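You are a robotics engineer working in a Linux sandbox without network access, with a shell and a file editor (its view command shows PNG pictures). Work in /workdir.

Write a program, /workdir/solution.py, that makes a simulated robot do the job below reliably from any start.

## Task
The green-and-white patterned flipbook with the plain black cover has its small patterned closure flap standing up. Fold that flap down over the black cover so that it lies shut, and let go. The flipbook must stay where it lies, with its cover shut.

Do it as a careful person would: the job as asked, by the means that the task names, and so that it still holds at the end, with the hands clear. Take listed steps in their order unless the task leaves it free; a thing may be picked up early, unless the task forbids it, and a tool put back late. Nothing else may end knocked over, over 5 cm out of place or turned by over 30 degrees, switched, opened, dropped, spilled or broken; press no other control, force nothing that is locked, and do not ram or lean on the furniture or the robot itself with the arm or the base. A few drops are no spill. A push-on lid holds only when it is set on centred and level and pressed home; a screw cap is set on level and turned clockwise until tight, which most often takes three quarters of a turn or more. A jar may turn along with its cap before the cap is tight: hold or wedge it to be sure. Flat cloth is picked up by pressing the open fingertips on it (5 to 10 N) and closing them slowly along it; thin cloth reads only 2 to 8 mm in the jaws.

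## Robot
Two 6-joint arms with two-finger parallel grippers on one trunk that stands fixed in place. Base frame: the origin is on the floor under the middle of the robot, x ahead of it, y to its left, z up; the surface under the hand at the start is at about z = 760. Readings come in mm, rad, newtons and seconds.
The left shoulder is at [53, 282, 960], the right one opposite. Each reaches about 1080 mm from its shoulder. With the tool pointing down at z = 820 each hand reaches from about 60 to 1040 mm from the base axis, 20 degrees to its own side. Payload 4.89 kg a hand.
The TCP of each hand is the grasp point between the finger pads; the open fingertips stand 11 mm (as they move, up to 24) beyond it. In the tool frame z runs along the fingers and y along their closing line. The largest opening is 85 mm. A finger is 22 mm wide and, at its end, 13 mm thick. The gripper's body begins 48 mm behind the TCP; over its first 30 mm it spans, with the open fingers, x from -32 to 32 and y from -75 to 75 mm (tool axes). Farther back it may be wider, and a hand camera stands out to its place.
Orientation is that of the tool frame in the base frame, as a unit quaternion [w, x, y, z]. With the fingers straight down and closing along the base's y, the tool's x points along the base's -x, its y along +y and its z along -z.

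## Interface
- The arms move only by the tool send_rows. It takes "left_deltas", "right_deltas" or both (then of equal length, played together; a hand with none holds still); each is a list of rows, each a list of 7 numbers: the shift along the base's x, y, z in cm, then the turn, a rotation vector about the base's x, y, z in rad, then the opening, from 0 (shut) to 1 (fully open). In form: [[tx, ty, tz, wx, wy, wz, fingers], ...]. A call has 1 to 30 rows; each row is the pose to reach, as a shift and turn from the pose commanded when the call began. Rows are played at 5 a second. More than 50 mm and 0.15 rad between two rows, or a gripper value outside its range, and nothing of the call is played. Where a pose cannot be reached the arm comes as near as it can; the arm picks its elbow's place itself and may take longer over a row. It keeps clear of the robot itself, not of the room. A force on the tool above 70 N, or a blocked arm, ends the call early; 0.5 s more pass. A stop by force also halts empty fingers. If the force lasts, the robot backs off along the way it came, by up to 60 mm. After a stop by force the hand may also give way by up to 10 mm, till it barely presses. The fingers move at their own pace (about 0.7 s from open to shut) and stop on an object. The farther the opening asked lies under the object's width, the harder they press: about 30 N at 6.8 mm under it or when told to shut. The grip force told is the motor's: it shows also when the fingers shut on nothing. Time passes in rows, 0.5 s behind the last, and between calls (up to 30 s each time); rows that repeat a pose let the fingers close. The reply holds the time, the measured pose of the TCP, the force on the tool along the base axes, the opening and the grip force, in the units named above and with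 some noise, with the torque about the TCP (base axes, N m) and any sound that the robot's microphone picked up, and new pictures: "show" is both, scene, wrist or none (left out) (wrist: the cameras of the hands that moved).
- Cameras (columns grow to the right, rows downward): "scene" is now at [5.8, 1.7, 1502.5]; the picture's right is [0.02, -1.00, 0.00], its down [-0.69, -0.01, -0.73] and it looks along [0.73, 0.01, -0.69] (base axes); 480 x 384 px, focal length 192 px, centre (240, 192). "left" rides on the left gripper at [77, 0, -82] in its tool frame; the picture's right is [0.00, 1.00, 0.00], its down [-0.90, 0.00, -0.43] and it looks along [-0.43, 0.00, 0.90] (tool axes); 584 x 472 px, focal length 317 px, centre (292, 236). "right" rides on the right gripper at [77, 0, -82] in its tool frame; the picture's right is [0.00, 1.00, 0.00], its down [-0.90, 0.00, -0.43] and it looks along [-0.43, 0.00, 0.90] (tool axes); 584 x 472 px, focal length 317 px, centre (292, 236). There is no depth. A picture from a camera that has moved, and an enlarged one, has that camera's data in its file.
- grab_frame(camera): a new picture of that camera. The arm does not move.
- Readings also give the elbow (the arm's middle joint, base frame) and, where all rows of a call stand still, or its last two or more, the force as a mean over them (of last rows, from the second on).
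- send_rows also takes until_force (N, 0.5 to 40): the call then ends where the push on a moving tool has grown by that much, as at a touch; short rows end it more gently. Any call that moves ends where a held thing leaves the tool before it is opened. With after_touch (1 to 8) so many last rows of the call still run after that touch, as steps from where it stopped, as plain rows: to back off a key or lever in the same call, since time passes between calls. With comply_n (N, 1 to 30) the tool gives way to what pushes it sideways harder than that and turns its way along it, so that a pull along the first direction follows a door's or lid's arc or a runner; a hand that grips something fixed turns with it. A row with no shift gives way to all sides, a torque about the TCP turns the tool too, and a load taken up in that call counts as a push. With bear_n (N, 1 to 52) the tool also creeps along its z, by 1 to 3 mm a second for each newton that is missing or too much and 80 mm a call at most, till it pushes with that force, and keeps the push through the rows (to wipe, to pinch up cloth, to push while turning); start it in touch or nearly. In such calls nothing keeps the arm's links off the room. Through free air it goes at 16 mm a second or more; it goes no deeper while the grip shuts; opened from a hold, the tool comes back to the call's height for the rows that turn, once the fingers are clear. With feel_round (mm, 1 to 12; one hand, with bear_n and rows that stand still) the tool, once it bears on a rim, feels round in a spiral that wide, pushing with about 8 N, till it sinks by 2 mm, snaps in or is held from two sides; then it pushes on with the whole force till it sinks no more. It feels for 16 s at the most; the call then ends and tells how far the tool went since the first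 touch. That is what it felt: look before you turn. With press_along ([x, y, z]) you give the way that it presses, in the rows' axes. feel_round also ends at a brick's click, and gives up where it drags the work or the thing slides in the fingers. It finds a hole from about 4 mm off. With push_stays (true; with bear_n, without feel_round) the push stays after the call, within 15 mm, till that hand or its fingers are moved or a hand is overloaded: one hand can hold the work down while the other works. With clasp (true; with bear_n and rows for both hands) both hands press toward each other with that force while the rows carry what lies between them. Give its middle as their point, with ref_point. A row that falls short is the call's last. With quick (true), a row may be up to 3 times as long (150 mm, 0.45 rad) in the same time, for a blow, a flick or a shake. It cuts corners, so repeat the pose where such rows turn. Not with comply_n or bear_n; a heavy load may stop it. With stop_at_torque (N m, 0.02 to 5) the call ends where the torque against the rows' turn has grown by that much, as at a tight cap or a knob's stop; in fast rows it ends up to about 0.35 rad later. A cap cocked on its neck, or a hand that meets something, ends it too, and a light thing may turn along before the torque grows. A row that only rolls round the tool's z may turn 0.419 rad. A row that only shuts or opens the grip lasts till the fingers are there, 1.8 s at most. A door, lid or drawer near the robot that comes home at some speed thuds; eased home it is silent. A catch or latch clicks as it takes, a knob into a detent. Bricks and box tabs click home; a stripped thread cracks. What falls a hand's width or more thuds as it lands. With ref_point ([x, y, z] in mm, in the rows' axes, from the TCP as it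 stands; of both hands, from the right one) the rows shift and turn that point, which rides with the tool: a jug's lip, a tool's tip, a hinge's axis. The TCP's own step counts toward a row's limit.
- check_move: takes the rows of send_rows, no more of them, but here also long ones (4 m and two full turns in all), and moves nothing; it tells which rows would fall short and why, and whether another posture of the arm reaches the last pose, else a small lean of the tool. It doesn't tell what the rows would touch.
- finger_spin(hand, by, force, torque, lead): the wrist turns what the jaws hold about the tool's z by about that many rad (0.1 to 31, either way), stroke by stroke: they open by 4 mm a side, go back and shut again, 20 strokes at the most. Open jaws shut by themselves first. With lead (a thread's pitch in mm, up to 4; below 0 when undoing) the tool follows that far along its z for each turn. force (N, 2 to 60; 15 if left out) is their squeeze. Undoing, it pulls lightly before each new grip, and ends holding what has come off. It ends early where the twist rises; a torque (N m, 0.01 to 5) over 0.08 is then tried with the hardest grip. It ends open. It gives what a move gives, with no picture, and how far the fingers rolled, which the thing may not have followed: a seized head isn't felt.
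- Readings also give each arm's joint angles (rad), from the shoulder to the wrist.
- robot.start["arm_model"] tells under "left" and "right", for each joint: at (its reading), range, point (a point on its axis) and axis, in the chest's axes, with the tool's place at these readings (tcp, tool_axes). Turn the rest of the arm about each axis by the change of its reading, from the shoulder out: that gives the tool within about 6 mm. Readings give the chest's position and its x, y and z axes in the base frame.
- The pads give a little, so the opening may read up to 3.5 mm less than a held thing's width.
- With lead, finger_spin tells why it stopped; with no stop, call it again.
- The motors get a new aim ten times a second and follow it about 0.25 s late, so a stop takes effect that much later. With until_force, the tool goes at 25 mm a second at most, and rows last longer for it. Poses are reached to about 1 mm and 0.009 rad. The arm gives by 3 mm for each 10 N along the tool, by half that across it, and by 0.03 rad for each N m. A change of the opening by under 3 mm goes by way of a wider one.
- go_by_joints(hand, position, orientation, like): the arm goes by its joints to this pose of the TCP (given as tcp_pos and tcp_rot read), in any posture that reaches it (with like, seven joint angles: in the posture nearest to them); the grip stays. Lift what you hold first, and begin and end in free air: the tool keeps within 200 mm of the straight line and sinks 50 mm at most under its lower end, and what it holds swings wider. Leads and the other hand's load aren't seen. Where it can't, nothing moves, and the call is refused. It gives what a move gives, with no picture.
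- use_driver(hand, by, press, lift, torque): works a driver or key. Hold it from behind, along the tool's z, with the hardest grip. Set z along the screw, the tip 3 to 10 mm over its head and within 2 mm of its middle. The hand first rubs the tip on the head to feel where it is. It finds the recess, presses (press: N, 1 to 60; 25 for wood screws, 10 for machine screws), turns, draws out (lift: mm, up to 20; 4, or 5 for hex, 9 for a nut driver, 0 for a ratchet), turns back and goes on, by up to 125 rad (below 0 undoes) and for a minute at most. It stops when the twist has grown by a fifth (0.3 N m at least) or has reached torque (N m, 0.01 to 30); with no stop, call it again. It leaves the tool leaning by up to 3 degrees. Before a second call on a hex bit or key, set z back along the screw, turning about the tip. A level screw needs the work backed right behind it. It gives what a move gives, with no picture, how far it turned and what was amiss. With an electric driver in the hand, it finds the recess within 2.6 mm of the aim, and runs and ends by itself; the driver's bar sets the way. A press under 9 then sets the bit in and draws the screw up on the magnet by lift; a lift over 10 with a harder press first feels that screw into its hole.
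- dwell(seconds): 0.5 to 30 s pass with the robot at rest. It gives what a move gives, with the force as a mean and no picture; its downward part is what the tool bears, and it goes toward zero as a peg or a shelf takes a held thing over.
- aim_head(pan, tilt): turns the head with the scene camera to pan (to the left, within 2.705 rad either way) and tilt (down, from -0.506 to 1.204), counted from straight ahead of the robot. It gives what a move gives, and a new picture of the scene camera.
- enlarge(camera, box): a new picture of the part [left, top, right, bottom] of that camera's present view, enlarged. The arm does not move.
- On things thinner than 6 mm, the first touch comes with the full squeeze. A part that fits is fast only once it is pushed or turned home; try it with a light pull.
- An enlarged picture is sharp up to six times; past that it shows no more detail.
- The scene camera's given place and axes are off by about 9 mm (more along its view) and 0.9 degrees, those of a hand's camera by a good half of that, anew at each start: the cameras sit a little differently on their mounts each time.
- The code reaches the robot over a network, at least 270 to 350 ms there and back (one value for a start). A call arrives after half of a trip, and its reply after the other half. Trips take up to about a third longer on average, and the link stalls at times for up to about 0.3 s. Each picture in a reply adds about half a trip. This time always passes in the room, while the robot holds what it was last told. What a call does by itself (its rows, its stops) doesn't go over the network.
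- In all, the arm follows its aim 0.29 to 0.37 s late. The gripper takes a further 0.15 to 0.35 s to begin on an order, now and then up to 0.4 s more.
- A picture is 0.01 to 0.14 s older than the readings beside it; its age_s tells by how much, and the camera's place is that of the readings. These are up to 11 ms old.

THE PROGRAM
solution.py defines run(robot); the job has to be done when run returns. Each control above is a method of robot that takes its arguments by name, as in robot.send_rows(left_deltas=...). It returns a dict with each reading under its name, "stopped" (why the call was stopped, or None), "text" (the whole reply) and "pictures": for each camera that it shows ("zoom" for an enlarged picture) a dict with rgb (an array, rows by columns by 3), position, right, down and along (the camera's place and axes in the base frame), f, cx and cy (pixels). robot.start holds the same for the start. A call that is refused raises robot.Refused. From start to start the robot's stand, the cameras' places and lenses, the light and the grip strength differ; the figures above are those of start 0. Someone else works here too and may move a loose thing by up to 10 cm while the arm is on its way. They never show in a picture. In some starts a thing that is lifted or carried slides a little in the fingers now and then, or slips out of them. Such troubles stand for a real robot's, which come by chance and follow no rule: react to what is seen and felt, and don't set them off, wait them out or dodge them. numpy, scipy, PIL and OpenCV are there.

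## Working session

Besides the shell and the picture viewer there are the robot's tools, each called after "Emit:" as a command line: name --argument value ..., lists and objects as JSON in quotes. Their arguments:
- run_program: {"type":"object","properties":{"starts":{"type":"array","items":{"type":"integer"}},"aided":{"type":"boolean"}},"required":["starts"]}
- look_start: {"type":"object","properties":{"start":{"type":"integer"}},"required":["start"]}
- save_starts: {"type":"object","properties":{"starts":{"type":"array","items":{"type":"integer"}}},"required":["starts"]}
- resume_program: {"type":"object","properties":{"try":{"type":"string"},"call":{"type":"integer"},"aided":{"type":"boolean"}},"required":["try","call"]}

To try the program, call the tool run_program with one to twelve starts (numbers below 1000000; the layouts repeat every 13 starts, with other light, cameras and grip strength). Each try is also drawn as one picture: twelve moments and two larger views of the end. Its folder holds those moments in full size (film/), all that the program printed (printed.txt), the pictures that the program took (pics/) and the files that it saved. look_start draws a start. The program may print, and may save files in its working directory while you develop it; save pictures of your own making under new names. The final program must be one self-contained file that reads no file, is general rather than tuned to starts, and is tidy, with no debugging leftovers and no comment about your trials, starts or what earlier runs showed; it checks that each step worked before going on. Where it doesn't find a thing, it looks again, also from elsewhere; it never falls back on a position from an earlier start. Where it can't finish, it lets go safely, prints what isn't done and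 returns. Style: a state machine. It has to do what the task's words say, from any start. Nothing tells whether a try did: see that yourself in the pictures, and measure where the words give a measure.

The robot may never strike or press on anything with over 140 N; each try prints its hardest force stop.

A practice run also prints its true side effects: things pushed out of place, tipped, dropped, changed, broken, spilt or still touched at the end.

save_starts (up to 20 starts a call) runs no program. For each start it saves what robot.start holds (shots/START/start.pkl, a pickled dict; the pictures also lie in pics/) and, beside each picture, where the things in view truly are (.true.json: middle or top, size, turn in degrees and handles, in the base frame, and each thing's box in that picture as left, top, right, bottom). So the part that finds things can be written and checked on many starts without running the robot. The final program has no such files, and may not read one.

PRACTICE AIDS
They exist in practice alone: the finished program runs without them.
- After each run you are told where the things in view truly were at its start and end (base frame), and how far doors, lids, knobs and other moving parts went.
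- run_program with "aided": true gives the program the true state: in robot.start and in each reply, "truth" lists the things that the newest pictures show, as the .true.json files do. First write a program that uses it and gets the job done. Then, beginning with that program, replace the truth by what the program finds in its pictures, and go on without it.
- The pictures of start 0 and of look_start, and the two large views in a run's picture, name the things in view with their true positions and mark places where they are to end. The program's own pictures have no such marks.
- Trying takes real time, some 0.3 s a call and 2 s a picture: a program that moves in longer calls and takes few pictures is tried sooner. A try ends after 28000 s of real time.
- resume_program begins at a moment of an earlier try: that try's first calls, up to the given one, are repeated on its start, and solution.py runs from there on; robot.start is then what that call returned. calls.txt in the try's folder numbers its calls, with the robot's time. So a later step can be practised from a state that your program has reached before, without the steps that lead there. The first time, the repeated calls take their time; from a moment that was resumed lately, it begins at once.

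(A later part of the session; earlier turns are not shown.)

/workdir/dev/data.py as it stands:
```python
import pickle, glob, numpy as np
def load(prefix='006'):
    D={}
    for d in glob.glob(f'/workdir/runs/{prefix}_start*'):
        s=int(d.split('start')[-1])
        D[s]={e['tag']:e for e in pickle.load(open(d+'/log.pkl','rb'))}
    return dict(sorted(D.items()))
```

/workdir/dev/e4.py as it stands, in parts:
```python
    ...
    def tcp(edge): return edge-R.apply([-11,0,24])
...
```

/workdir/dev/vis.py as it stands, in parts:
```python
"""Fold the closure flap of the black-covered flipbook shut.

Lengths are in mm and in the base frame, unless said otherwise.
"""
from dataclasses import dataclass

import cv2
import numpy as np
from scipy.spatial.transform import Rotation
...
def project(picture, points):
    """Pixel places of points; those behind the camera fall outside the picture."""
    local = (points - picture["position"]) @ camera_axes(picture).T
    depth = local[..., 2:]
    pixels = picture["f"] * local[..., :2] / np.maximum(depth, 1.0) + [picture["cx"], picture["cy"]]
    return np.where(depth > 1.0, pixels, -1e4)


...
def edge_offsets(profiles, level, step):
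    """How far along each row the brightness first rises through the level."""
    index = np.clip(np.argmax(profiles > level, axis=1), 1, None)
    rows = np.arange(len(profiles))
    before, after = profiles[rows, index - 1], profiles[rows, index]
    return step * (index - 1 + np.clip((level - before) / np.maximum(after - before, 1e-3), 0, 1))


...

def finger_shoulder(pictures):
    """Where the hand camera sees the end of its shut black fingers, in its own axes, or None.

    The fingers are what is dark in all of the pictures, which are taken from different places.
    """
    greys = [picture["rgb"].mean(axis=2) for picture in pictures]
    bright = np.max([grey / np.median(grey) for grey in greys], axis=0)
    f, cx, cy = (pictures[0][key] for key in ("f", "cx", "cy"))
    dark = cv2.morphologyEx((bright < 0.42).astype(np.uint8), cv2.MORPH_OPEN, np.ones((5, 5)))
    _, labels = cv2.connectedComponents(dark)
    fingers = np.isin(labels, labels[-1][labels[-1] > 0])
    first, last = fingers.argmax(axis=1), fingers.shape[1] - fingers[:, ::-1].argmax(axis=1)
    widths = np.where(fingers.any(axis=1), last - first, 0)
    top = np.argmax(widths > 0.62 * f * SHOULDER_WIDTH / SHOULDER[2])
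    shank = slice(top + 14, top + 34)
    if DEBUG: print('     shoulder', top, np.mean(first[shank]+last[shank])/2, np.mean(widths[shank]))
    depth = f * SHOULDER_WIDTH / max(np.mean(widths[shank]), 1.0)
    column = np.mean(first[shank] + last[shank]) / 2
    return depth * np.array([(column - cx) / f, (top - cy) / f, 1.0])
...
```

View /workdir/pics/m.png

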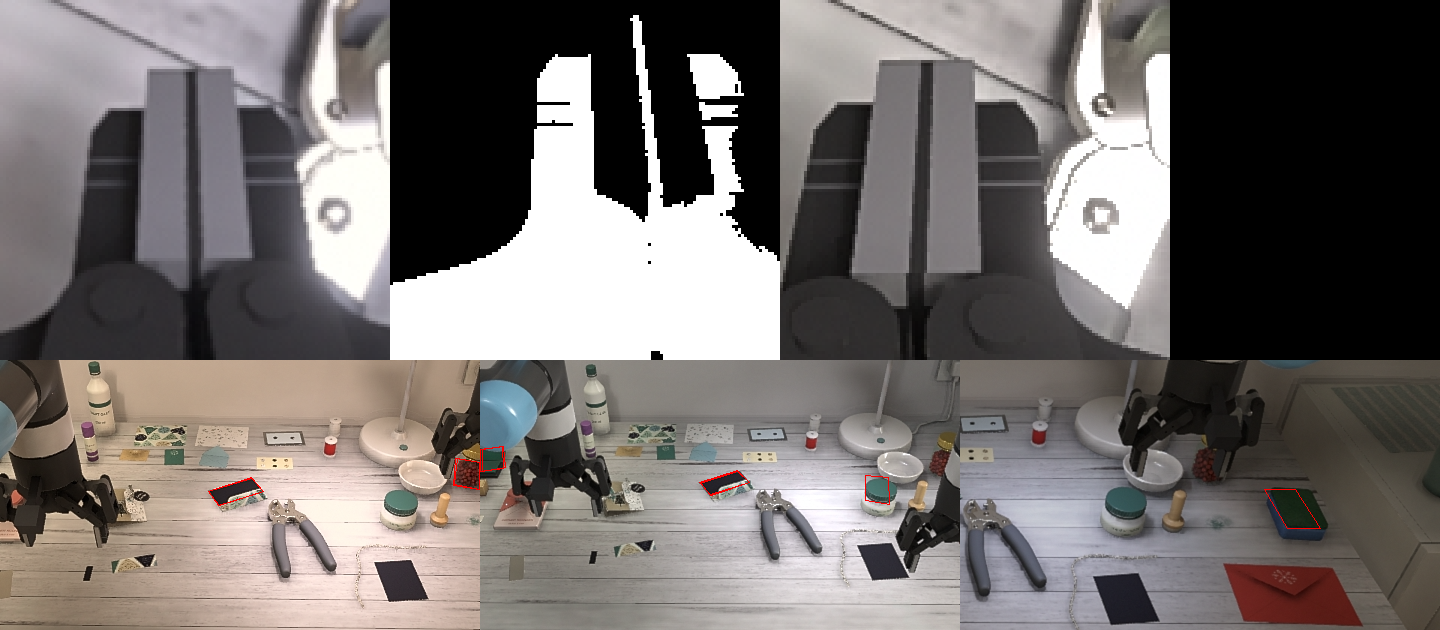

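```bash
cd /workdir; cat > dev/main.py <<'EOF'
"""Fold the closure flap of the black-covered flipbook shut.

The head camera finds the black cover, a hand camera measures it, and the shut fingertips lead
the flap's free edge round its hinge, bearing on it from above so that the book does not slide.
The hand leans outward with its camera on top: that gives reach and keeps the wrist low.

Lengths are in mm, angles in rad and places in the base frame, unless said otherwise.
"""
from collections import Counter
from dataclasses import dataclass
from enum import Enum, auto

import cv2
import numpy as np
from scipy.spatial.transform import Rotation

UP = np.array([0.0, 0.0, 1.0])
TABLE_Z = 760.0

# The flipbook. "Ahead" is the way from the flap's hinge across the cover to the spine.
COVER_Z = TABLE_Z + 4.0
HINGE_UNDER_COVER = 2.0
COVER_WIDTH = 100.0
COVER_BEGINS, COVER_ENDS = 15.5, 68.0  # ahead of the hinge
FLAP_LENGTH = 28.0
FLAP_FACE = 2.8  # from the hinge's axis to the flap's outer face
SHUT_ANGLE = np.radians(6)

# The hand, with its fingers shut.
TIP_BEYOND_TCP = 24.0
TIP_HALF_WIDTH, TIP_HALF_THICKNESS = 11.0, 6.0
FINGER_END = np.array([0.0, 22.0, 118.0])  # the black fingers' end, in the hand camera's axes
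FINGER_END_WIDTH = 20.0
LEAN = np.radians(45)

# Places of the fingertips: (x, y to the hand's own side, z) or (behind the hinge, over the cover).
HOME = (540.0, 350.0, 930.0)
STAGE = (630.0, 290.0, 870.0)
FAR_VIEW = (90.0, 75.0)
NEAR_VIEW = (15.0, 45.0)

SEARCH_SPOTS = [(x, y) for x in (900.0, 600.0) for y in (0.0, -350.0, 350.0, -650.0, 650.0)]
SKEWS = np.radians([0, 10, -10, 20, -20, 32, -32, 45, -45])  # hand's heading less the book's
JAM_FORCE, PRESS_FORCE = 7.0, 3.0
MAX_VISITS = 8


# ---------------------------------------------------------------- seeing

def direction(heading):
    return np.array([np.cos(heading), np.sin(heading), 0.0])


@dataclass
class Frame:
    """A level frame. A book's frame is over the middle of the hinge and heads for the spine."""
    origin: np.ndarray
    heading: float

    def point(self, ahead, left=0.0, up=0.0):
        return (self.origin + ahead * direction(self.heading)
                + left * direction(self.heading + np.pi / 2) + up * UP)

    def distance(self, other):
        return max(np.linalg.norm(self.point(ahead) - other.point(ahead))
                   for ahead in (0.0, COVER_ENDS))


@dataclass
class Sighting:
    book: Frame
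    black_begins: float  # ahead of the hinge; the flap hides the cover up to there
    camera: np.ndarray


def book_from_spine(spine, heading):
    return Frame(spine - COVER_ENDS * direction(heading), heading)


def camera_axes(picture):
    return np.array([picture["right"], picture["down"], picture["along"]])


def project(picture, points):
    """Pixel places of points; those behind the camera fall outside the picture."""
    local = (points - picture["position"]) @ camera_axes(picture).T
    depth = local[..., 2:]
    pixels = picture["f"] * local[..., :2] / np.maximum(depth, 1.0) + [picture["cx"], picture["cy"]]
    return np.where(depth > 1.0, pixels, -1e4)


def top_view(picture, frame, aheads, lefts):
    """The frame's level as seen from above (rows: aheads), and where the picture shows it."""
    points = frame.point(aheads[:, None, None], lefts[None, :, None])
    pixels = (project(picture, points) - 0.5).astype(np.float32)
    height, width = picture["rgb"].shape[:2]
    seen = np.all((pixels >= 0) & (pixels <= [width - 1, height - 1]), axis=-1)
    return cv2.remap(picture["rgb"], pixels, None, cv2.INTER_LINEAR).astype(np.float32), seen


def dark_patches(picture, around, radius):
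    """Yields the middle, the short sides' heading and the depth of dark, cover-shaped patches."""
    scale = 1.5
    span = np.arange(-radius, radius, scale)
    frame = Frame(np.array([around[0], around[1], COVER_Z]), 0.0)
    view, seen = top_view(picture, frame, span, span)
    if not seen.any():
        return
    grey = view.mean(axis=2)
    grey[~seen] = np.median(grey[seen])
    coarse = cv2.resize(grey, None, fx=0.2, fy=0.2, interpolation=cv2.INTER_AREA).astype(np.uint8)
    table = cv2.resize(cv2.medianBlur(coarse, 31), grey.shape[::-1])
    disc = cv2.getStructuringElement(cv2.MORPH_ELLIPSE, (9, 9))
    for darkness in (0.45, 0.33, 0.6):
        dark = cv2.morphologyEx((grey < darkness * table).astype(np.uint8), cv2.MORPH_OPEN, disc)
        for outline in cv2.findContours(dark, cv2.RETR_EXTERNAL, cv2.CHAIN_APPROX_SIMPLE)[0]:
            corners = cv2.boxPoints(cv2.minAreaRect(outline))[:, ::-1] * scale - radius
            short, long = sorted(np.diff(corners[:3], axis=0), key=np.linalg.norm)
            depth, width = np.linalg.norm(short), np.linalg.norm(long)
            filled = cv2.contourArea(outline) * scale ** 2 > 0.6 * width * depth
            if abs(width / COVER_WIDTH - 1) < 0.15 and 24 < depth < 62 and filled:
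                yield frame.point(*corners.mean(axis=0)), np.arctan2(short[1], short[0]), depth


def looks_like_book(picture, book):
    """Is there a plain black cover here, with a light green pattern on the hinge's side?"""
    def colours(aheads, lefts):
        view, seen = top_view(picture, book, aheads, lefts)
        red, green, blue = view[seen].T + 8
        return (red + green + blue) / 3, np.log(green / red), seen.all()

    span, across = np.arange(-110.0, 110.0, 4.0), np.arange(-42.0, 43.0)
    table, table_green, _ = colours(span + COVER_ENDS / 2, span)
    cover, cover_green, cover_seen = colours(np.arange(COVER_ENDS - 22, COVER_ENDS - 5), across)
    band, band_green, band_seen = colours(np.arange(3.0, COVER_BEGINS - 2), across)
    if not (cover_seen and band_seen):
        return False
    table, table_green = np.median(table), np.median(table_green)
    return (np.percentile(cover, 90) < 0.55 * table
            and abs(np.median(cover_green) - table_green) < 0.13
            and np.median(band) > 0.5 * table
            and np.mean(band_green > table_green + 0.08) > 0.25)


def find_books(picture, around, radius):
    """Yields rough frames of what looks like the flipbook, within radius of a place."""
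    for middle, heading, depth in dark_patches(picture, around, radius):
        for way in (heading, heading + np.pi):
            book = book_from_spine(middle + depth / 2 * direction(way), way)
            if looks_like_book(picture, book):
                yield book


def edge_offsets(profiles, level, step):
    """How far along each row the brightness first rises through the level."""
    index = np.clip(np.argmax(profiles > level, axis=1), 1, None)
    rows = np.arange(len(profiles))
    before, after = profiles[rows, index - 1], profiles[rows, index]
    return step * (index - 1 + np.clip((level - before) / np.maximum(after - before, 1e-3), 0, 1))


def fit_cover(picture, book):
    """Fits the cover's edges: the better frame, its width and where the black begins, or None."""
    def grey(aheads, lefts):
        return top_view(picture, book, aheads, lefts)[0].mean(axis=2)

    step, inside = 0.25, COVER_ENDS - 16
    reach = np.arange(0.0, 0.65 * COVER_WIDTH, step)
    across, along = np.arange(-42.0, 43.0), inside + np.arange(-8.0, 9.0)
    beside = COVER_WIDTH / 2 + np.arange(6.0, 14.0)
    level = (np.median(grey(along, across)) + np.median(grey(along, np.r_[beside, -beside]))) / 2
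    spine = inside + edge_offsets(grey(inside + reach, across).T, level, step)
    half = len(across) // 2
    slope = np.median((spine[-half:] - spine[:half]) / (across[-half:] - across[:half]))
    straight = np.abs(spine - slope * across - np.median(spine - slope * across)) < 1.0
    left, right = (np.median(edge_offsets(grey(along, side * reach), level, step))
                   for side in (1, -1))
    if straight.mean() < 0.5 or abs((left + right) / COVER_WIDTH - 1) > 0.12:
        return None
    slope, end = np.polyfit(across[straight], spine[straight], 1)
    black = np.median(edge_offsets(grey(inside - reach, across[15:-15]).T, level, step))
    fitted = book_from_spine(book.point(end, (left - right) / 2), book.heading - np.arctan(slope))
    return fitted, left + right, COVER_ENDS - (end - inside) - black


def finger_ray(pictures):
    """The hand camera's line of sight to the end of its shut fingers, in its own axes.

    The fingers are what is dark in all of the pictures, which are taken from different places.
    Where they do not show clearly, the camera is taken to sit as it was drawn up.
    """
    greys = [picture["rgb"].mean(axis=2) for picture in pictures]
    dark = (np.max([grey / np.median(grey) for grey in greys], axis=0) < 0.45).astype(np.uint8)
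    dark = cv2.morphologyEx(dark, cv2.MORPH_CLOSE, np.ones((5, 1)))
    dark = cv2.morphologyEx(dark, cv2.MORPH_OPEN, np.ones((5, 5)))
    labels = cv2.connectedComponents(dark)[1]
    fingers = np.isin(labels, labels[-1][labels[-1] > 0])
    first, last = fingers.argmax(axis=1), fingers.shape[1] - fingers[:, ::-1].argmax(axis=1)
    f, cx, cy = (pictures[0][key] for key in ("f", "cx", "cy"))
    wide = fingers.any(axis=1) & (last - first > 0.8 * f * FINGER_END_WIDTH / FINGER_END[2])
    row = np.argmax(wide)
    column = np.median((first + last)[row:row + 30]) / 2
    ray = np.array([(column - cx) / f, (row - cy) / f, 1.0])
    plausible = np.linalg.norm(ray * FINGER_END[2] - FINGER_END) < 18
    return ray if plausible else FINGER_END / FINGER_END[2]


def sight_book(picture, ray, around):
    """Measures the book in a hand camera's picture, or gives None.

    The camera's mounting error is taken out: across its view by where it sees the fingers,
    along its view by how wide it sees the cover.
    """
    axes = camera_axes(picture)
    position = picture["position"] + (FINGER_END - ray * FINGER_END[2]) @ axes
    sight_line = ray @ axes
    for book in find_books({**picture, "position": position}, around, 240.0):
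        camera = position
        for _ in range(3):
            fit = fit_cover({**picture, "position": camera}, book)
            if fit is None:
                break
            book, width, black_begins = fit
            shift = sight_line * (COVER_Z - camera[2]) / sight_line[2] * (1 - COVER_WIDTH / width)
            camera = camera + shift
        else:
            if COVER_BEGINS - 4 < black_begins < FLAP_LENGTH * 1.6:
                return Sighting(book, black_begins, camera)
    return None


def flap_angle(sightings):
    """The flap's angle that best explains how much of the cover it hides from each camera."""
    angles = np.radians(np.arange(0.0, 91.0))
    edge_ahead = FLAP_LENGTH * np.cos(angles) - (FLAP_FACE - HINGE_UNDER_COVER) * np.sin(angles)
    edge_up = FLAP_LENGTH * np.sin(angles) + FLAP_FACE * np.cos(angles) - HINGE_UNDER_COVER
    misfit = 0.0
    for sighting in sightings:
        offset = sighting.camera - sighting.book.origin
        ahead, up = offset @ direction(sighting.book.heading), offset[2]
        hidden = ahead + (edge_ahead - ahead) * up / (up - edge_up)
        misfit = misfit + (np.maximum(hidden, COVER_BEGINS) - sighting.black_begins) ** 2
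    return angles[np.argmin(misfit)]


# ---------------------------------------------------------------- moving

@dataclass
class Pose:
    tcp: np.ndarray
    turn: Rotation


def tip_pose(tip, heading=0.0, lean=0.0, roll=0.0):
    """The pose with the fingertips' end at tip, leaning from straight down toward a heading."""
    turn = Rotation.from_euler("ZYZ", [heading, np.pi - lean, roll])
    return Pose(np.asarray(tip) - turn.apply([0.0, 0.0, TIP_BEYOND_TCP]), turn)


def view_pose(book, heading, view):
    behind, over = view
    return tip_pose(book.point(0.0, up=over) - behind * direction(heading), heading, LEAN, np.pi)


def fold_poses(book, heading):
    """The fingertips' end follows the flap's free edge, closing in a little to bear down on it."""
    angles = np.radians(np.linspace(105, 30, 16))
    radii = FLAP_LENGTH + np.linspace(5.0, 1.5, len(angles))
    lead = TIP_HALF_THICKNESS * abs(np.sin(heading - book.heading))
    tips = book.point((radii * np.cos(angles) - lead)[:, None],
                      up=(radii * np.sin(angles) - HINGE_UNDER_COVER)[:, None])
    return [tip_pose(tip, heading, LEAN, np.pi) for tip in tips]


def raised(pose, height):
    return Pose(pose.tcp + height * UP, pose.turn)


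def home_press_pose(book, heading):
    """Where the fingertips' lower edge rests on the shut flap."""
    last = fold_poses(book, heading)[-1]
    edge = last.tcp + last.turn.apply([-TIP_HALF_WIDTH, 0.0, TIP_BEYOND_TCP])
    return raised(last, COVER_Z - HINGE_UNDER_COVER + FLAP_FACE - edge[2])


def work_poses(book, heading):
    """Poses that span the whole job, with some reach to spare."""
    spare = Frame(book.point(5.0, up=-5.0), book.heading)
    return [view_pose(book, heading, FAR_VIEW), view_pose(book, heading, NEAR_VIEW),
            home_press_pose(spare, heading)]


class Hand:
    """One arm, the pose last commanded to it and its way back home."""

    def __init__(self, robot, side):
        self.robot, self.side = robot, side
        self.mirror = np.array([1.0, 1.0 if side == "left" else -1.0, 1.0])
        self.home = tip_pose(self.mirror * HOME)
        self.pose = self.measured(robot.start)
        self.opening = 1.0
        self.way_back = []

    def measured(self, reply):
        w, x, y, z = reply[f"{self.side}_tcp_rot"]
        return Pose(np.array(reply[f"{self.side}_tcp_pos"]), Rotation.from_quat([x, y, z, w]))

    def rows(self, poses):
        rows = [np.r_[(pose.tcp - self.pose.tcp) / 10,
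                      (pose.turn * self.pose.turn.inv()).as_rotvec(), self.opening].tolist()
                for pose in poses]
        return {f"{self.side}_deltas": rows}

    def way_out(self, heading, spin):
        """From home to the leaning posture, bringing the camera on top one way round or the other."""
        home, stage = self.mirror * HOME, self.mirror * STAGE
        return [tip_pose(home, roll=spin * np.pi / 3),
                tip_pose(home, heading / 2, roll=spin * 2 * np.pi / 3),
                tip_pose(stage, heading, LEAN, spin * 5 * np.pi / 6)]

    def can_reach(self, poses):
        return "fall short" not in self.robot.check_move(**self.rows(poses))["text"]

    def move(self, waypoints, step=30.0, **options):
        """Goes through the waypoints in straight lines. Tells whether it got there untouched."""
        poses, last = [], self.pose
        for goal in waypoints:
            shift, turn = goal.tcp - last.tcp, (goal.turn * last.turn.inv()).as_rotvec()
            count = int(np.ceil(max(np.linalg.norm(shift) / step, np.linalg.norm(turn) / 0.13, 1)))
            poses += [Pose(last.tcp + part * shift, Rotation.from_rotvec(part * turn) * last.turn)
                      for part in np.arange(1, count + 1) / count]
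            last = goal
        for first in range(0, len(poses), 22):
            batch = poses[first:first + 22]
            reply = self.robot.send_rows(**self.rows(batch), **options)
            reached = self.measured(reply)
            if reply["stopped"] or np.linalg.norm(reached.tcp - batch[-1].tcp) > 5:
                self.pose = reached
                return False
            self.pose = batch[-1]
            if "leant on" in reply["text"]:
                return False
        return True

    def go_out(self, waypoints):
        """Moves through the waypoints and remembers them for the way back."""
        for waypoint in waypoints:
            self.way_back.insert(0, self.pose)
            if not self.move([waypoint]):
                return False
        return True

    def go_home(self):
        """Rises clear of the things on the table, comes back the way it went out, and opens."""
        clearance = COVER_Z + FAR_VIEW[1] - self.pose.tcp[2]
        if clearance > 0:
            self.move([raised(self.pose, clearance)], step=10.0)
        while self.way_back:
            self.move([self.way_back.pop(0)])
        self.opening = 1.0
        return self.move([self.home])

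    def picture(self):
        return self.robot.grab_frame(camera=self.side)["pictures"][self.side]


# ---------------------------------------------------------------- the job

class State(Enum):
    PARK = auto()
    SURVEY = auto()
    PLAN = auto()
    APPROACH = auto()
    AIM = auto()
    FOLD = auto()
    PRESS = auto()
    CHECK = auto()
    DONE = auto()
    FAILED = auto()


class Job:
    """Each state is a method that returns the next state."""

    def __init__(self, robot):
        self.robot = robot
        self.hands = [Hand(robot, "right"), Hand(robot, "left")]
        self.hand = None  # the hand that is out over the table
        self.heading = 0.0  # the way that it leans
        self.finger_pictures = []
        self.book = None
        self.measured = False  # whether a hand camera has measured the book
        self.far_sighting = None
        self.empty_places = []
        self.blocked_ways = set()
        self.way = None
        self.trouble = "it ran out of attempts"

    def run(self):
        state, visits = State.PARK, Counter()
        try:
            while state not in (State.DONE, State.FAILED):
                visits[state] += 1
                state = State.FAILED if visits[state] > MAX_VISITS else getattr(self, state.name.lower())()
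        except self.robot.Refused as refusal:
            state, self.trouble = State.FAILED, f"a call was refused ({refusal})"
        try:
            self.withdraw()
        except self.robot.Refused as refusal:
            print(f"The hand could not go all the way back ({refusal}).")
        if state is State.DONE:
            print("Done: the flap lies shut on the black cover.")
        else:
            print(f"Not done: the flap has not been seen shut, as {self.trouble}.")

    def park(self):
        if all([hand.go_home() for hand in self.hands]):
            return State.SURVEY
        self.trouble = "the hands could not be brought home"
        return State.PARK

    def survey(self):
        self.withdraw()
        for book in self.search():
            if sum(book.distance(place) < 25 for place in self.empty_places) < 2:
                self.book, self.measured = book, False
                self.hands_home()
                return State.PLAN
        self.trouble = "no camera found the flipbook"
        return State.FAILED

    def plan(self):
        """Picks a hand and a heading that reach; for a rough place a view of it will do."""
        for needed in (3,) if self.measured else (3, 1):
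            for skew in SKEWS:
                heading = (self.book.heading + skew + np.pi) % (2 * np.pi) - np.pi
                poses = work_poses(self.book, heading)[:needed]
                for hand in self.hands:
                    for spin in (1, -1):
                        way = (hand.side, skew)
                        way_out = hand.way_out(heading, spin)
                        if way not in self.blocked_ways and hand.can_reach(way_out + poses):
                            self.hand, self.heading, self.way = hand, heading, way
                            return self.set_out(way_out)
        self.trouble = "no hand reaches the flipbook"
        return State.FAILED

    def approach(self):
        """Measures the book from behind, wherever it is by now, and adapts the heading to it."""
        if not self.hand.move([view_pose(self.book, self.heading, FAR_VIEW)]):
            return self.blocked()
        picture = self.hand.picture()
        self.finger_pictures.append(picture)
        self.far_sighting = self.sight(picture)
        if self.far_sighting is None:
            return self.lost()
        book = self.far_sighting.book
        shift, self.book, self.measured = book.distance(self.book), book, True
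        for skew in SKEWS:
            if self.hand.can_reach(work_poses(book, book.heading + skew)):
                self.heading = book.heading + skew
                return State.AIM if shift < 15 else State.APPROACH
        self.withdraw()
        return State.PLAN

    def aim(self):
        """Measures again from just behind the flap; the book has to lie as it did before."""
        if not self.hand.move([view_pose(self.book, self.heading, NEAR_VIEW)], step=15.0):
            return self.blocked()
        sighting = self.sight(self.hand.picture())
        if sighting is None or sighting.book.distance(self.book) > 5:
            self.trouble = "the flipbook did not stay in one place"
            return State.APPROACH
        self.book = sighting.book
        if flap_angle([self.far_sighting, sighting]) <= SHUT_ANGLE:
            return State.DONE
        return State.FOLD

    def fold(self):
        poses = fold_poses(self.book, self.heading)
        if (self.hand.move(poses[:1], step=5.0, until_force=JAM_FORCE)
                and self.hand.move(poses[1:], step=1.5, until_force=JAM_FORCE)):
            return State.PRESS
        self.trouble = "the fingers met something firm"
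        return State.CHECK

    def press(self):
        """Eases the flap down until the cover is felt under it."""
        home = home_press_pose(self.book, self.heading)
        untouched = self.hand.move([raised(home, -6.0)], step=0.4, until_force=PRESS_FORCE)
        if untouched or abs(self.hand.pose.tcp[2] - home.tcp[2]) > 3:
            self.trouble = "the flap was not felt to come down on the cover"
        else:
            self.trouble = "the flap does not stay down"
        return State.CHECK

    def check(self):
        """Lets go and measures the flap's angle from two places."""
        self.hand.move([raised(self.hand.pose, 15.0)], step=4.0)
        sightings = []
        for view in (NEAR_VIEW, FAR_VIEW):
            if not self.hand.move([view_pose(self.book, self.heading, view)], step=15.0):
                return self.blocked()
            sightings.append(self.sight(self.hand.picture()))
        if not all(sightings) or sightings[0].book.distance(sightings[1].book) > 5:
            return State.APPROACH
        angle, slid = flap_angle(sightings), sightings[0].book.distance(self.book)
        print(f"The flap is at {np.degrees(angle):.0f} degrees; the book has moved {slid:.0f} mm.")
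        return State.DONE if angle <= SHUT_ANGLE else State.APPROACH

    def search(self):
        """Yields what looks like the book: to the head, then to each hand, then to the head's sides."""
        for camera, pan in (("scene", 0.0), ("right", 0.5), ("left", -0.5), ("scene", 0.6), ("scene", -0.6)):
            if camera == "scene":
                picture, zoom = self.robot.aim_head(pan=pan, tilt=0.68)["pictures"]["scene"], 3
            else:
                hand = next(hand for hand in self.hands if hand.side == camera)
                hand.go_out([tip_pose(hand.mirror * HOME + 90 * UP, pan, np.radians(40))])
                picture, zoom = hand.picture(), 2
            size = np.array(picture["rgb"].shape[1::-1])
            for spot in SEARCH_SPOTS:
                middle = project(picture, np.array([*spot, TABLE_Z]))
                if np.all((middle > 0) & (middle < size)):
                    corner = np.clip(middle - size / zoom / 2, 0, size - size / zoom)
                    box = [int(value) for value in (*corner, *(corner + size / zoom))]
                    enlarged = self.robot.enlarge(camera=camera, box=box)["pictures"]["zoom"]
                    yield from find_books(enlarged, spot, 330.0)
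            self.hands_home()

    def set_out(self, way_out):
        self.hand.opening = 0.0
        if not self.hand.go_out(way_out):
            return self.blocked()
        self.hand.way_back.insert(0, self.hand.pose)
        self.finger_pictures = [self.hand.picture()]
        return State.APPROACH

    def sight(self, picture):
        return sight_book(picture, finger_ray(self.finger_pictures), self.book.point(COVER_ENDS / 2))

    def lost(self):
        self.trouble = "the hand camera did not find the flipbook"
        self.empty_places.append(self.book)
        return State.SURVEY

    def blocked(self):
        self.trouble = "the arm's way was blocked"
        self.blocked_ways.add(self.way)
        self.withdraw()
        return State.PLAN

    def hands_home(self):
        for hand in self.hands:
            if hand.way_back:
                hand.go_home()

    def withdraw(self):
        self.hands_home()
        self.hand = None


def run(robot):
    Job(robot).run()
EOF
cat > dev/t1.py <<'EOF'
import sys; sys.path.insert(0,'/workdir/dev')
from data import *
from main import *
D=load()
E=[]
for s in D:
    P=np.array([t for t in D[s]['near']['truth'] if t['name']=='closure flap'][0]['pivot'])
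    T=Frame(P+[0,0,2],np.radians(26))
    def e3(b): d=b.origin-T.origin; return np.array([d@direction(T.heading),d@direction(T.heading+np.pi/2),(np.degrees(b.heading)-26+180)%360-180])
    def err(b): return "(%5.1f,%5.1f,%4.1f)"%tuple(e3(b))
    out=[]
    for tag in ['wide','z3','z3r','z3l','z6end']:
        bs=list(find_books(D[s][tag]['pic'],(850,0),800))
        out.append(f"{tag}:{len(bs)}"+('!!FP' if any(b.distance(T)>60 for b in bs) else ''))
    ray=finger_ray([D[s][t]['pic'] for t in ['stage','far']])
    S={tag:sight_book(D[s][tag]['pic'],ray,P) for tag in ['far','near','near2','far2']}
    print(s,' '.join(out),(ray*118).round(1)[:2],' '.join(f"{err(x.book)}{x.black_begins:.1f}" for x in S.values()),np.degrees([flap_angle([S['far'],S['near']]),flap_angle([S['far2'],S['near2']])]).round())
    E.append([[*e3(x.book),x.black_begins] for x in S.values()])
print(np.mean(E,0).round(2)); print(np.std(E,0).round(2))
EOF
python3 dev/t1.py
```

```text
1 wide:2 z3:3 z3r:0 z3l:0 z6end:3 [ 0.  22.7] ( -1.1, -0.5, 1.7)15.4 ( -0.1, -0.9, 1.7)15.2 (  0.2, -1.2, 1.6)27.7 ( -1.3, -0.6, 1.6)28.5 [86.  0.]
2 wide:0 z3:3 z3r:1!!FP z3l:0 z6end:3 [ 7.6 15.6] ( -0.2,  0.6, 1.6)14.9 (  0.6, -0.4, 1.3)15.3 (  0.5, -1.0, 0.8)27.7 ( -0.2, -0.8, 1.4)27.9 [88.  0.]
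3 wide:3 z3:3 z3r:0 z3l:0 z6end:3 [ 4.9 20.1] (  0.3, -1.0, 1.6)15.4 (  0.7, -1.3, 1.2)15.3 (  0.3, -1.5, 2.0)27.4 ( -0.2, -1.2, 2.2)27.7 [87.  0.]
4 wide:3 z3:3 z3r:0 z3l:0 z6end:3 [-2.6 22.7] (  0.8, -3.6, 1.5)15.2 (  0.9, -2.2, 0.6)15.3 (  1.5, -1.3, 0.6)27.7 (  0.6, -1.6, 0.6)27.9 [86.  0.]
5 wide:2 z3:3 z3r:0 z3l:0 z6end:3 [-0.7 18.6] ( -1.3,  0.3, 0.0)15.7 ( -0.0, -0.2, 0.3)15.7 (  0.1,  0.3,-0.4)27.9 ( -0.9,  0.1,-0.0)28.2 [87.  0.]
6 wide:2 z3:3 z3r:0 z3l:0 z6end:3 [-6.3 25.3] ( -0.0, -2.3, 1.1)14.8 (  0.6, -0.8, 0.0)15.6 ( -0.1, -1.9, 0.1)27.5 ( -1.5, -2.7, 1.1)27.4 [86.  0.]
7 wide:0 z3:3 z3r:0 z3l:0 z6end:3 [-1.7 21.2] ( -0.6,  0.6,-0.2)14.8 (  0.0,  1.0,-0.7)15.2 (  0.0,  0.7,-0.7)27.6 ( -1.2,  0.4,-0.6)27.8 [86.  0.]
8 wide:3 z3:3 z3r:0 z3l:0 z6end:3 [ 0.9 20.5] ( -0.6, -0.9, 0.6)15.1 (  0.1, -0.8, 0.5)15.4 ( -0.1, -1.1, 0.6)27.5 ( -1.1, -0.6, 0.6)28.0 [88.  0.]
9 wide:2 z3:3 z3r:0 z3l:0 z6end:3 [-5.2 22. ] ( -0.2,  1.1, 1.4)15.2 (  0.6, -0.2, 1.0)15.4 (  0.6, -0.9, 1.6)27.4 ( -1.0,  0.3, 1.4)27.9 [88.  0.]
10 wide:3 z3:3 z3r:0 z3l:0 z6end:3 [-3.5 24.2] ( -0.4, -2.0, 1.1)15.4 (  0.9, -1.5, 0.6)15.4 (  1.6, -1.9, 0.9)27.8 (  0.6, -1.8, 0.7)28.5 [87.  0.]
11 wide:2 z3:3 z3r:0 z3l:0 z6end:3 [-3.7 20.1] ( -0.3, -1.3, 1.5)14.9 (  0.1, -0.6, 0.5)15.3 (  1.4, -1.2, 1.0)27.4 (  0.1, -1.1, 1.2)27.5 [87.  0.]
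12 wide:2 z3:3 z3r:0 z3l:0 z6end:3 [-3.5 20.9] (  0.4, -2.6, 1.2)14.9 (  1.2, -2.5, 1.4)15.2 (  1.6, -2.2, 1.2)27.2 (  1.0, -1.8, 0.7)27.8 [87.  0.]
[[-0.27 -0.98  1.09 15.15]
 [ 0.46 -0.87  0.7  15.35]
 [ 0.63 -1.09  0.79 27.56]
 [-0.44 -0.95  0.9  27.94]]
[[0.59 1.41 0.61 0.28]
 [0.4  0.9  0.63 0.14]
 [0.65 0.81 0.78 0.2 ]
 [0.83 0.91 0.71 0.33]]
```

```bash
cd /workdir; cat > dev/t2.py <<'EOF'
import sys; sys.path.insert(0,'/workdir/dev')
from data import *
from main import *
D=load()
def feats(picture,book):
    def colours(aheads, lefts):
        view, seen = top_view(picture, book, aheads, lefts)
        red, green, blue = view[seen].T + 8
        return (red + green + blue) / 3, np.log(green / red), seen.all()
    span, across = np.arange(-110.0, 110.0, 4.0), np.arange(-42.0, 43.0)
    table, tg, _ = colours(span + COVER_ENDS / 2, span)
    cover, cg, _ = colours(np.arange(COVER_ENDS - 22, COVER_ENDS - 5), across)
    band, bg, _ = colours(np.arange(3.0, COVER_BEGINS - 2), across)
    t,g=np.median(table),np.median(tg)
    return [np.percentile(cover,90)/t,(np.percentile(cover,90)-np.percentile(cover,10))/t,np.median(cg)-g,np.median(band)/t,np.mean(bg>g+0.08),np.median(bg)-g]
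F={}
for s in D:
    P=np.array([t for t in D[s]['near']['truth'] if t['name']=='closure flap'][0]['pivot'])
    T=Frame(P+[0,0,2],np.radians(26))
    for tag in D[s]:
        p=D[s][tag]['pic']
        for b in find_books(p,(850,0),800):
            if b.distance(T)>60: print('FP',s,tag,b.point(42).round(),np.round(feats(p,b),2))
            else: F.setdefault(tag,[]).append(feats(p,b))
    ray=finger_ray([D[s][t]['pic'] for t in ['stage','far']]); c,r=int(ray[0]*316.8+292),int(ray[1]*316.8+236)
    o=[]
    for t in ['stage','far','near']:
        g=D[s][t]['pic']['rgb'].mean(2); g=g/np.median(g)
        o.append((round(float(max(g[r+4:r+12,c-26:c-20].mean(),g[r+4:r+12,c+20:c+26].mean())),2),round(float(min(g[r-10:r-3,c-26:c-20].mean(),g[r-10:r-3,c+20:c+26].mean())),2)))
    print(s,o)
for k,v in F.items(): print(k,np.min(v,0).round(2),np.max(v,0).round(2))
EOF
python3 dev/t2.py
```

```text
1 [(0.23, 1.19), (0.34, 1.14), (0.23, 0.6)]
FP 2 z3r [1358. -714.  764.] [ 0.48  0.06 -0.04  1.    1.    0.31]
2 [(0.2, 1.11), (0.33, 0.97), (0.21, 0.62)]
3 [(0.2, 1.15), (0.32, 1.13), (0.21, 0.59)]
4 [(0.24, 1.18), (0.34, 1.15), (0.24, 0.49)]
5 [(0.21, 1.2), (0.33, 1.23), (0.23, 0.65)]
6 [(0.21, 1.01), (0.34, 1.12), (0.22, 0.41)]
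7 [(0.24, 0.99), (0.33, 1.18), (0.22, 0.59)]
8 [(0.2, 1.12), (0.3, 1.17), (0.23, 0.62)]
9 [(0.17, 0.94), (0.3, 1.14), (0.21, 0.7)]
10 [(0.23, 1.14), (0.34, 1.15), (0.25, 0.59)]
11 [(0.22, 1.14), (0.32, 1.15), (0.23, 0.62)]
12 [(0.19, 1.09), (0.34, 1.12), (0.23, 0.73)]
wide [ 0.24  0.04 -0.04  0.75  0.36  0.07] [0.34 0.14 0.01 0.86 0.75 0.1 ]
z6 [ 0.26  0.01 -0.03  0.82  0.65  0.1 ] [ 0.28  0.03 -0.01  0.93  0.7   0.13]
z3 [ 0.26  0.02 -0.03  0.79  0.62  0.1 ] [ 0.28  0.04 -0.01  0.89  0.73  0.13]
far [ 0.26  0.02 -0.03  0.92  0.26  0.03] [ 0.28  0.03 -0.01  1.02  0.53  0.09]
near [ 0.28  0.02 -0.02  0.59  0.38  0.04] [ 0.32  0.05 -0.01  0.82  0.56  0.11]
near2 [ 0.28  0.02 -0.02  1.    0.72  0.12] [ 0.31  0.05 -0.01  1.14  0.77  0.13]
far2 [ 0.25  0.02 -0.03  1.02  0.71  0.12] [ 0.27  0.03 -0.01  1.07  0.76  0.13]
z6end [ 0.25  0.01 -0.03  1.    0.57  0.09] [ 0.27  0.03 -0.01  1.05  0.79  0.13]
```

```bash
cd /workdir; python3 - <<'EOF'
s=open('dev/main.py').read()
def rep(a,b):
    global s
    assert s.count(a)==1,(s.count(a),a)
    s=s.replace(a,b)
rep("np.arange(3.0, COVER_BEGINS - 2), across)","np.arange(2.0, COVER_BEGINS - 4), across)")
rep("""    return (np.percentile(cover, 90) < 0.55 * table
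            and abs(np.median(cover_green) - table_green) < 0.13
            and np.median(band) > 0.5 * table
            and np.mean(band_green > table_green + 0.08) > 0.25)""",
"""    return (np.percentile(cover, 90) < 0.45 * table
            and abs(np.median(cover_green) - table_green) < 0.12
            and np.median(band) > 0.42 * table
            and 0.12 < np.mean(band_green > table_green + 0.06) < 0.95)""")
rep("""        for way in (heading, heading + np.pi):
            book = book_from_spine(middle + depth / 2 * direction(way), way)
            if looks_like_book(picture, book):
                yield book
""","""        for way in sorted((heading, heading + np.pi), key=np.cos, reverse=True):
            book = book_from_spine(middle + depth / 2 * direction(way), way)
            if looks_like_book(picture, book):
                yield book
                break
""")
rep("axis=0) < 0.45).astype","axis=0) < 0.58).astype")
rep("FINGER_END = np.array([0.0, 22.0, 118.0])","FINGER_END = np.array([0.0, 21.4, 118.0])")
rep("FLAP_LENGTH = 28.0","FLAP_LENGTH = 27.5")
rep("radii = FLAP_LENGTH + np.linspace(5.0, 1.5, len(angles))","radii = FLAP_LENGTH + np.linspace(5.5, 2.0, len(angles))")
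# flow
rep("""        for waypoint in waypoints:
            self.way_back.insert(0, self.pose)
            if not self.move([waypoint]):
                return False
        return True
""","""        for waypoint in waypoints:
            if not self.move([waypoint]):
                return False
            self.way_back.insert(0, waypoint)
        return True
""")
rep("""        clearance = COVER_Z + FAR_VIEW[1] - self.pose.tcp[2]
        if clearance > 0:
            self.move([raised(self.pose, clearance)], step=10.0)
        while self.way_back:
            self.move([self.way_back.pop(0)])
        self.opening = 1.0
        return self.move([self.home])
""","""        clearance = COVER_Z + FAR_VIEW[1] - self.pose.tcp[2]
        if clearance > 0:
            self.move([raised(self.pose, clearance)], step=10.0)
        while self.way_back:
            self.move([self.way_back.pop(0)])
        self.opening = 1.0
        self.is_home = self.move([self.home])
""")
rep("""        self.way_back = []
""","""        self.way_back = []
        self.is_home = False
""")
rep('''        """Moves through the waypoints and remembers them for the way back."""
''','''        """Moves through the waypoints and remembers them for the way back."""
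        self.is_home = False
''')
a=s.index("class State(Enum):")
s=s[:a]+'''class State(Enum):
    SURVEY = auto()
    SET_OUT = auto()
    APPROACH = auto()
    AIM = auto()
    FOLD = auto()
    PRESS = auto()
    CHECK = auto()
    DONE = auto()
    FAILED = auto()


class Job:
    """Each working state is the method of that name, which returns the next state."""

    def __init__(self, robot):
        self.robot = robot
        self.hands = {side: Hand(robot, side) for side in ("right", "left")}
        self.hand, self.skew = None, 0.0  # the hand at work, and its heading less the book's
        self.finger_pictures = []
        self.book = None
        self.far_sighting = None  # None while only a rough place of the book is known
        self.empty_places = []
        self.blocked_ways = set()
        self.trouble = "the attempts ran out"

    @property
    def heading(self):
        return self.book.heading + self.skew

    def run(self):
        state, visits = State.SURVEY, Counter()
        try:
            while state not in (State.DONE, State.FAILED) and visits[state] < MAX_VISITS:
                visits[state] += 1
                state = getattr(self, state.name.lower())()
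        except self.robot.Refused as refusal:
            self.trouble = f"a call was refused ({refusal})"
        try:
            self.withdraw()
        except self.robot.Refused as refusal:
            print(f"The hand could not go all the way back ({refusal}).")
        if state is State.DONE:
            print("Done: the flap lies shut on the black cover.")
        else:
            print(f"Not done: the flap is not known to be shut, as {self.trouble}.")

    def survey(self):
        """Finds the book roughly, passing over places where a close look twice found none."""
        for book in self.search():
            if sum(book.distance(place) < 25 for place in self.empty_places) < 2:
                self.book, self.far_sighting = book, None
                return State.SET_OUT
        self.trouble = "no camera found the flipbook"
        return State.FAILED

    def set_out(self):
        """Brings out a hand that reaches the book; for a rough place, a view of it will do."""
        self.withdraw()
        for skew, hand, spin in product(SKEWS, self.hands.values(), (1, -1)):
            heading = self.book.heading + skew
            way_out, poses = hand.way_out(heading, spin), work_poses(self.book, heading)
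            if ((hand.side, skew) not in self.blocked_ways
                    and hand.can_reach(way_out + (poses if self.far_sighting else poses[:1]))):
                self.hand, self.skew = hand, skew
                hand.opening = 0.0
                if not hand.go_out(way_out):
                    return self.blocked()
                self.finger_pictures = [hand.picture()]
                return State.APPROACH
        self.trouble = "no hand reaches the flipbook"
        return State.FAILED

    def approach(self):
        """Measures the book from behind, wherever it lies by now, and fits the heading to it."""
        if not self.hand.move([view_pose(self.book, self.heading, FAR_VIEW)]):
            return self.blocked()
        self.finger_pictures.append(self.hand.picture())
        self.far_sighting = self.sight(self.finger_pictures[-1])
        if self.far_sighting is None:
            self.trouble = "the hand camera did not find the flipbook"
            self.empty_places.append(self.book)
            return State.SURVEY
        shift = self.far_sighting.book.distance(self.book)
        self.book = self.far_sighting.book
        for skew in SKEWS:
            if ((self.hand.side, skew) not in self.blocked_ways
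                    and self.hand.can_reach(work_poses(self.book, self.book.heading + skew))):
                self.skew = skew
                return State.AIM if shift < 20 else State.APPROACH
        return State.SET_OUT

    def aim(self):
        """Measures again from just behind the flap; the book has to lie as it did before."""
        if not self.hand.move([view_pose(self.book, self.heading, NEAR_VIEW)], step=15.0):
            return self.blocked()
        sighting = self.sight(self.hand.picture())
        if sighting is None or sighting.book.distance(self.book) > SAME_PLACE:
            self.trouble = "the flipbook was not seen to stay in one place"
            return State.APPROACH
        self.book = sighting.book
        return State.DONE if flap_angle([self.far_sighting, sighting]) <= SHUT_ANGLE else State.FOLD

    def fold(self):
        """Leads the flap most of the way down; a folding flap takes hardly any force."""
        poses = fold_poses(self.book, self.heading)
        if (self.hand.move(poses[:1], step=5.0, until_force=JAM_FORCE)
                and self.hand.move(poses[1:], step=1.5, until_force=JAM_FORCE)):
            return State.PRESS
        self.trouble = "the fingers met something firm"
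        return State.CHECK

    def press(self):
        """Eases the flap down until the cover is felt under it."""
        rest = resting_pose(self.book, self.heading)
        untouched = self.hand.move([raised(rest, -6.0)], step=0.4, until_force=PRESS_FORCE)
        felt = not untouched and abs(self.hand.pose.tcp[2] - rest.tcp[2]) < 3
        self.trouble = "it did not stay down" if felt else "it was not felt to meet the cover"
        return State.CHECK

    def check(self):
        """Lets go, and measures the flap's angle from two places."""
        self.hand.move([raised(self.hand.pose, 15.0)], step=4.0)
        sightings = []
        for view in (NEAR_VIEW, FAR_VIEW):
            if not self.hand.move([view_pose(self.book, self.heading, view)], step=15.0):
                return self.blocked()
            sightings.append(self.sight(self.hand.picture()))
        if not all(sightings) or sightings[0].book.distance(sightings[1].book) > SAME_PLACE:
            return State.APPROACH
        angle, slid = flap_angle(sightings), sightings[0].book.distance(self.book)
        print(f"The flap is at {np.degrees(angle):.0f} degrees; the book has moved {slid:.0f} mm.")
        return State.DONE if angle <= SHUT_ANGLE else State.APPROACH

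    def search(self):
        """Yields what looks like the book, in enlarged parts of one outlook after another."""
        for camera, pan in OUTLOOKS:
            self.withdraw()
            if camera == "scene":
                picture, zoom = self.robot.aim_head(pan=pan, tilt=HEAD_TILT)["pictures"][camera], 3
            else:
                hand = self.hands[camera]
                hand.go_out([tip_pose(hand.mirror * LOOKOUT, pan, LEAN)])
                picture, zoom = hand.picture(), 2
            size = np.array(picture["rgb"].shape[1::-1])
            for spot in SEARCH_SPOTS:
                middle = project(picture, np.array([*spot, TABLE_Z]))
                if np.all((middle > 0) & (middle < size)):
                    corner = np.clip(middle - size / zoom / 2, 0, size - size / zoom)
                    box = [int(value) for value in (*corner, *(corner + size / zoom))]
                    enlarged = self.robot.enlarge(camera=camera, box=box)["pictures"]["zoom"]
                    yield from find_books(enlarged, spot, 330.0)

    def sight(self, picture):
        ray = finger_ray(self.finger_pictures)
        return sight_book(picture, ray, self.book.point(COVER_ENDS / 2))

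    def blocked(self):
        self.trouble = "the arm's way was blocked"
        self.blocked_ways.add((self.hand.side, self.skew))
        return State.SET_OUT

    def withdraw(self):
        for hand in self.hands.values():
            if not hand.is_home:
                hand.go_home()


def run(robot):
    Job(robot).run()
'''
s=s.replace("home_press_pose","resting_pose")
rep("from enum import Enum, auto\n","from enum import Enum, auto\nfrom itertools import product\n")
rep("STAGE = (630.0, 290.0, 870.0)\n","LOOKOUT = (600.0, 330.0, 1020.0)\nSTAGE = (630.0, 290.0, 870.0)\n")
rep("SEARCH_SPOTS = [","""HEAD_TILT = 0.68
OUTLOOKS = [("scene", 0.0), ("right", 0.5), ("left", -0.5), ("scene", 0.6), ("scene", -0.6)]
SEARCH_SPOTS = [""")
rep("MAX_VISITS = 8","SAME_PLACE = 6.0\nMAX_VISITS = 10")
rep('''        home, stage = self.mirror * HOME, self.mirror * STAGE
''','''        home, stage = self.mirror * HOME, self.mirror * STAGE
        heading = np.arctan2(np.sin(heading), np.cos(heading))
''')
open('dev/main.py','w').write(s)
EOF
python3 dev/t1.py | cut -c1-200; cp dev/main.py solution.py
```

```text
1 wide:2 z3:3 z3r:0 z3l:0 z6end:3 [ 0.7 22.7] ( -0.5,  0.2, 1.7)15.4 (  0.5, -0.1, 1.7)15.2 (  1.2, -1.0, 2.3)27.4 ( -0.7,  0.1, 1.6)28.5 [85.  1.]
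2 wide:0 z3:3 z3r:0 z3l:0 z6end:3 [ 8.  15.6] (  0.4,  0.9, 1.6)14.9 (  1.2, -0.1, 1.3)15.3 (  1.1, -0.7, 0.9)27.7 (  0.4, -0.4, 1.4)27.9 [87.  0.]
3 wide:3 z3:3 z3r:0 z3l:0 z6end:3 [ 5.2 20.1] (  0.9, -0.7, 1.5)15.4 (  1.3, -1.0, 1.2)15.3 (  0.7, -0.6, 1.5)27.5 (  0.4, -1.2, 2.3)27.7 [87.  0.]
4 wide:3 z3:3 z3r:0 z3l:0 z6end:3 [-2.4 22.7] (  1.4, -3.0, 1.3)15.3 (  1.5, -2.1, 0.7)15.3 (  2.1, -1.1, 0.6)27.6 (  1.1, -1.4, 0.6)27.9 [85.  0.]
5 wide:2 z3:3 z3r:0 z3l:0 z6end:3 [-0.6 18.6] ( -0.7,  0.4, 0.0)15.7 (  0.6, -0.1, 0.3)15.7 (  0.7,  0.4,-0.4)28.0 ( -0.4,  0.1,-0.0)28.3 [86.  1.]
6 wide:2 z3:3 z3r:0 z3l:0 z6end:3 [-5.9 25.3] (  0.6, -1.9, 1.0)14.9 (  1.2, -0.3, 0.1)15.6 (  0.5, -1.4, 0.1)27.5 ( -1.2, -2.0, 0.8)27.5 [85.  0.]
7 wide:3 z3:3 z3r:2!!FP z3l:0 z6end:3 [-1.7 21.2] (  0.0,  0.7,-0.3)14.9 (  0.5,  1.2,-0.9)15.3 (  0.6,  0.7,-0.7)27.5 ( -0.6,  0.4,-0.5)27.8 [86.  0.]
8 wide:3 z3:3 z3r:0 z3l:0 z6end:3 [ 1.1 20.5] ( -0.0, -0.8, 0.6)15.1 (  0.7, -0.7, 0.5)15.4 (  0.5, -0.9, 0.6)27.5 ( -0.5, -0.4, 0.6)28.0 [87.  0.]
9 wide:2 z3:3 z3r:0 z3l:0 z6end:3 [-5. 22.] (  0.5,  1.3, 1.4)15.2 (  1.2,  0.0, 1.1)15.4 (  1.3, -1.0, 1.8)27.3 ( -0.4,  0.5, 1.4)27.9 [87.  0.]
10 wide:3 z3:3 z3r:0 z3l:0 z6end:3 [-3.1 23.8] ( -0.2, -1.5, 1.0)15.4 (  1.1, -1.0, 0.7)15.4 (  1.7, -1.3, 0.8)27.8 (  0.9, -1.3, 0.7)28.5 [86.  2.]
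11 wide:2 z3:3 z3r:0 z3l:0 z6end:3 [-3.7 20.1] (  0.5, -1.8, 2.0)14.7 (  0.7, -0.4, 0.5)15.2 (  2.0, -1.1, 1.0)27.4 (  0.7, -1.0, 1.1)27.5 [87.  0.]
12 wide:2 z3:3 z3r:0 z3l:0 z6end:3 [-3.4 20.9] (  1.1, -2.9, 1.7)14.8 (  1.6, -1.8, 0.9)15.4 (  2.3, -2.4, 1.6)27.1 (  1.6, -1.6, 0.7)27.8 [87.  0.]
[[ 0.33 -0.76  1.13 15.13]
 [ 1.01 -0.53  0.66 15.36]
 [ 1.23 -0.87  0.84 27.53]
 [ 0.11 -0.68  0.89 27.96]]
[[0.62 1.42 0.67 0.31]
 [0.36 0.84 0.63 0.13]
 [0.63 0.78 0.84 0.23]
 [0.82 0.81 0.72 0.33]]
```

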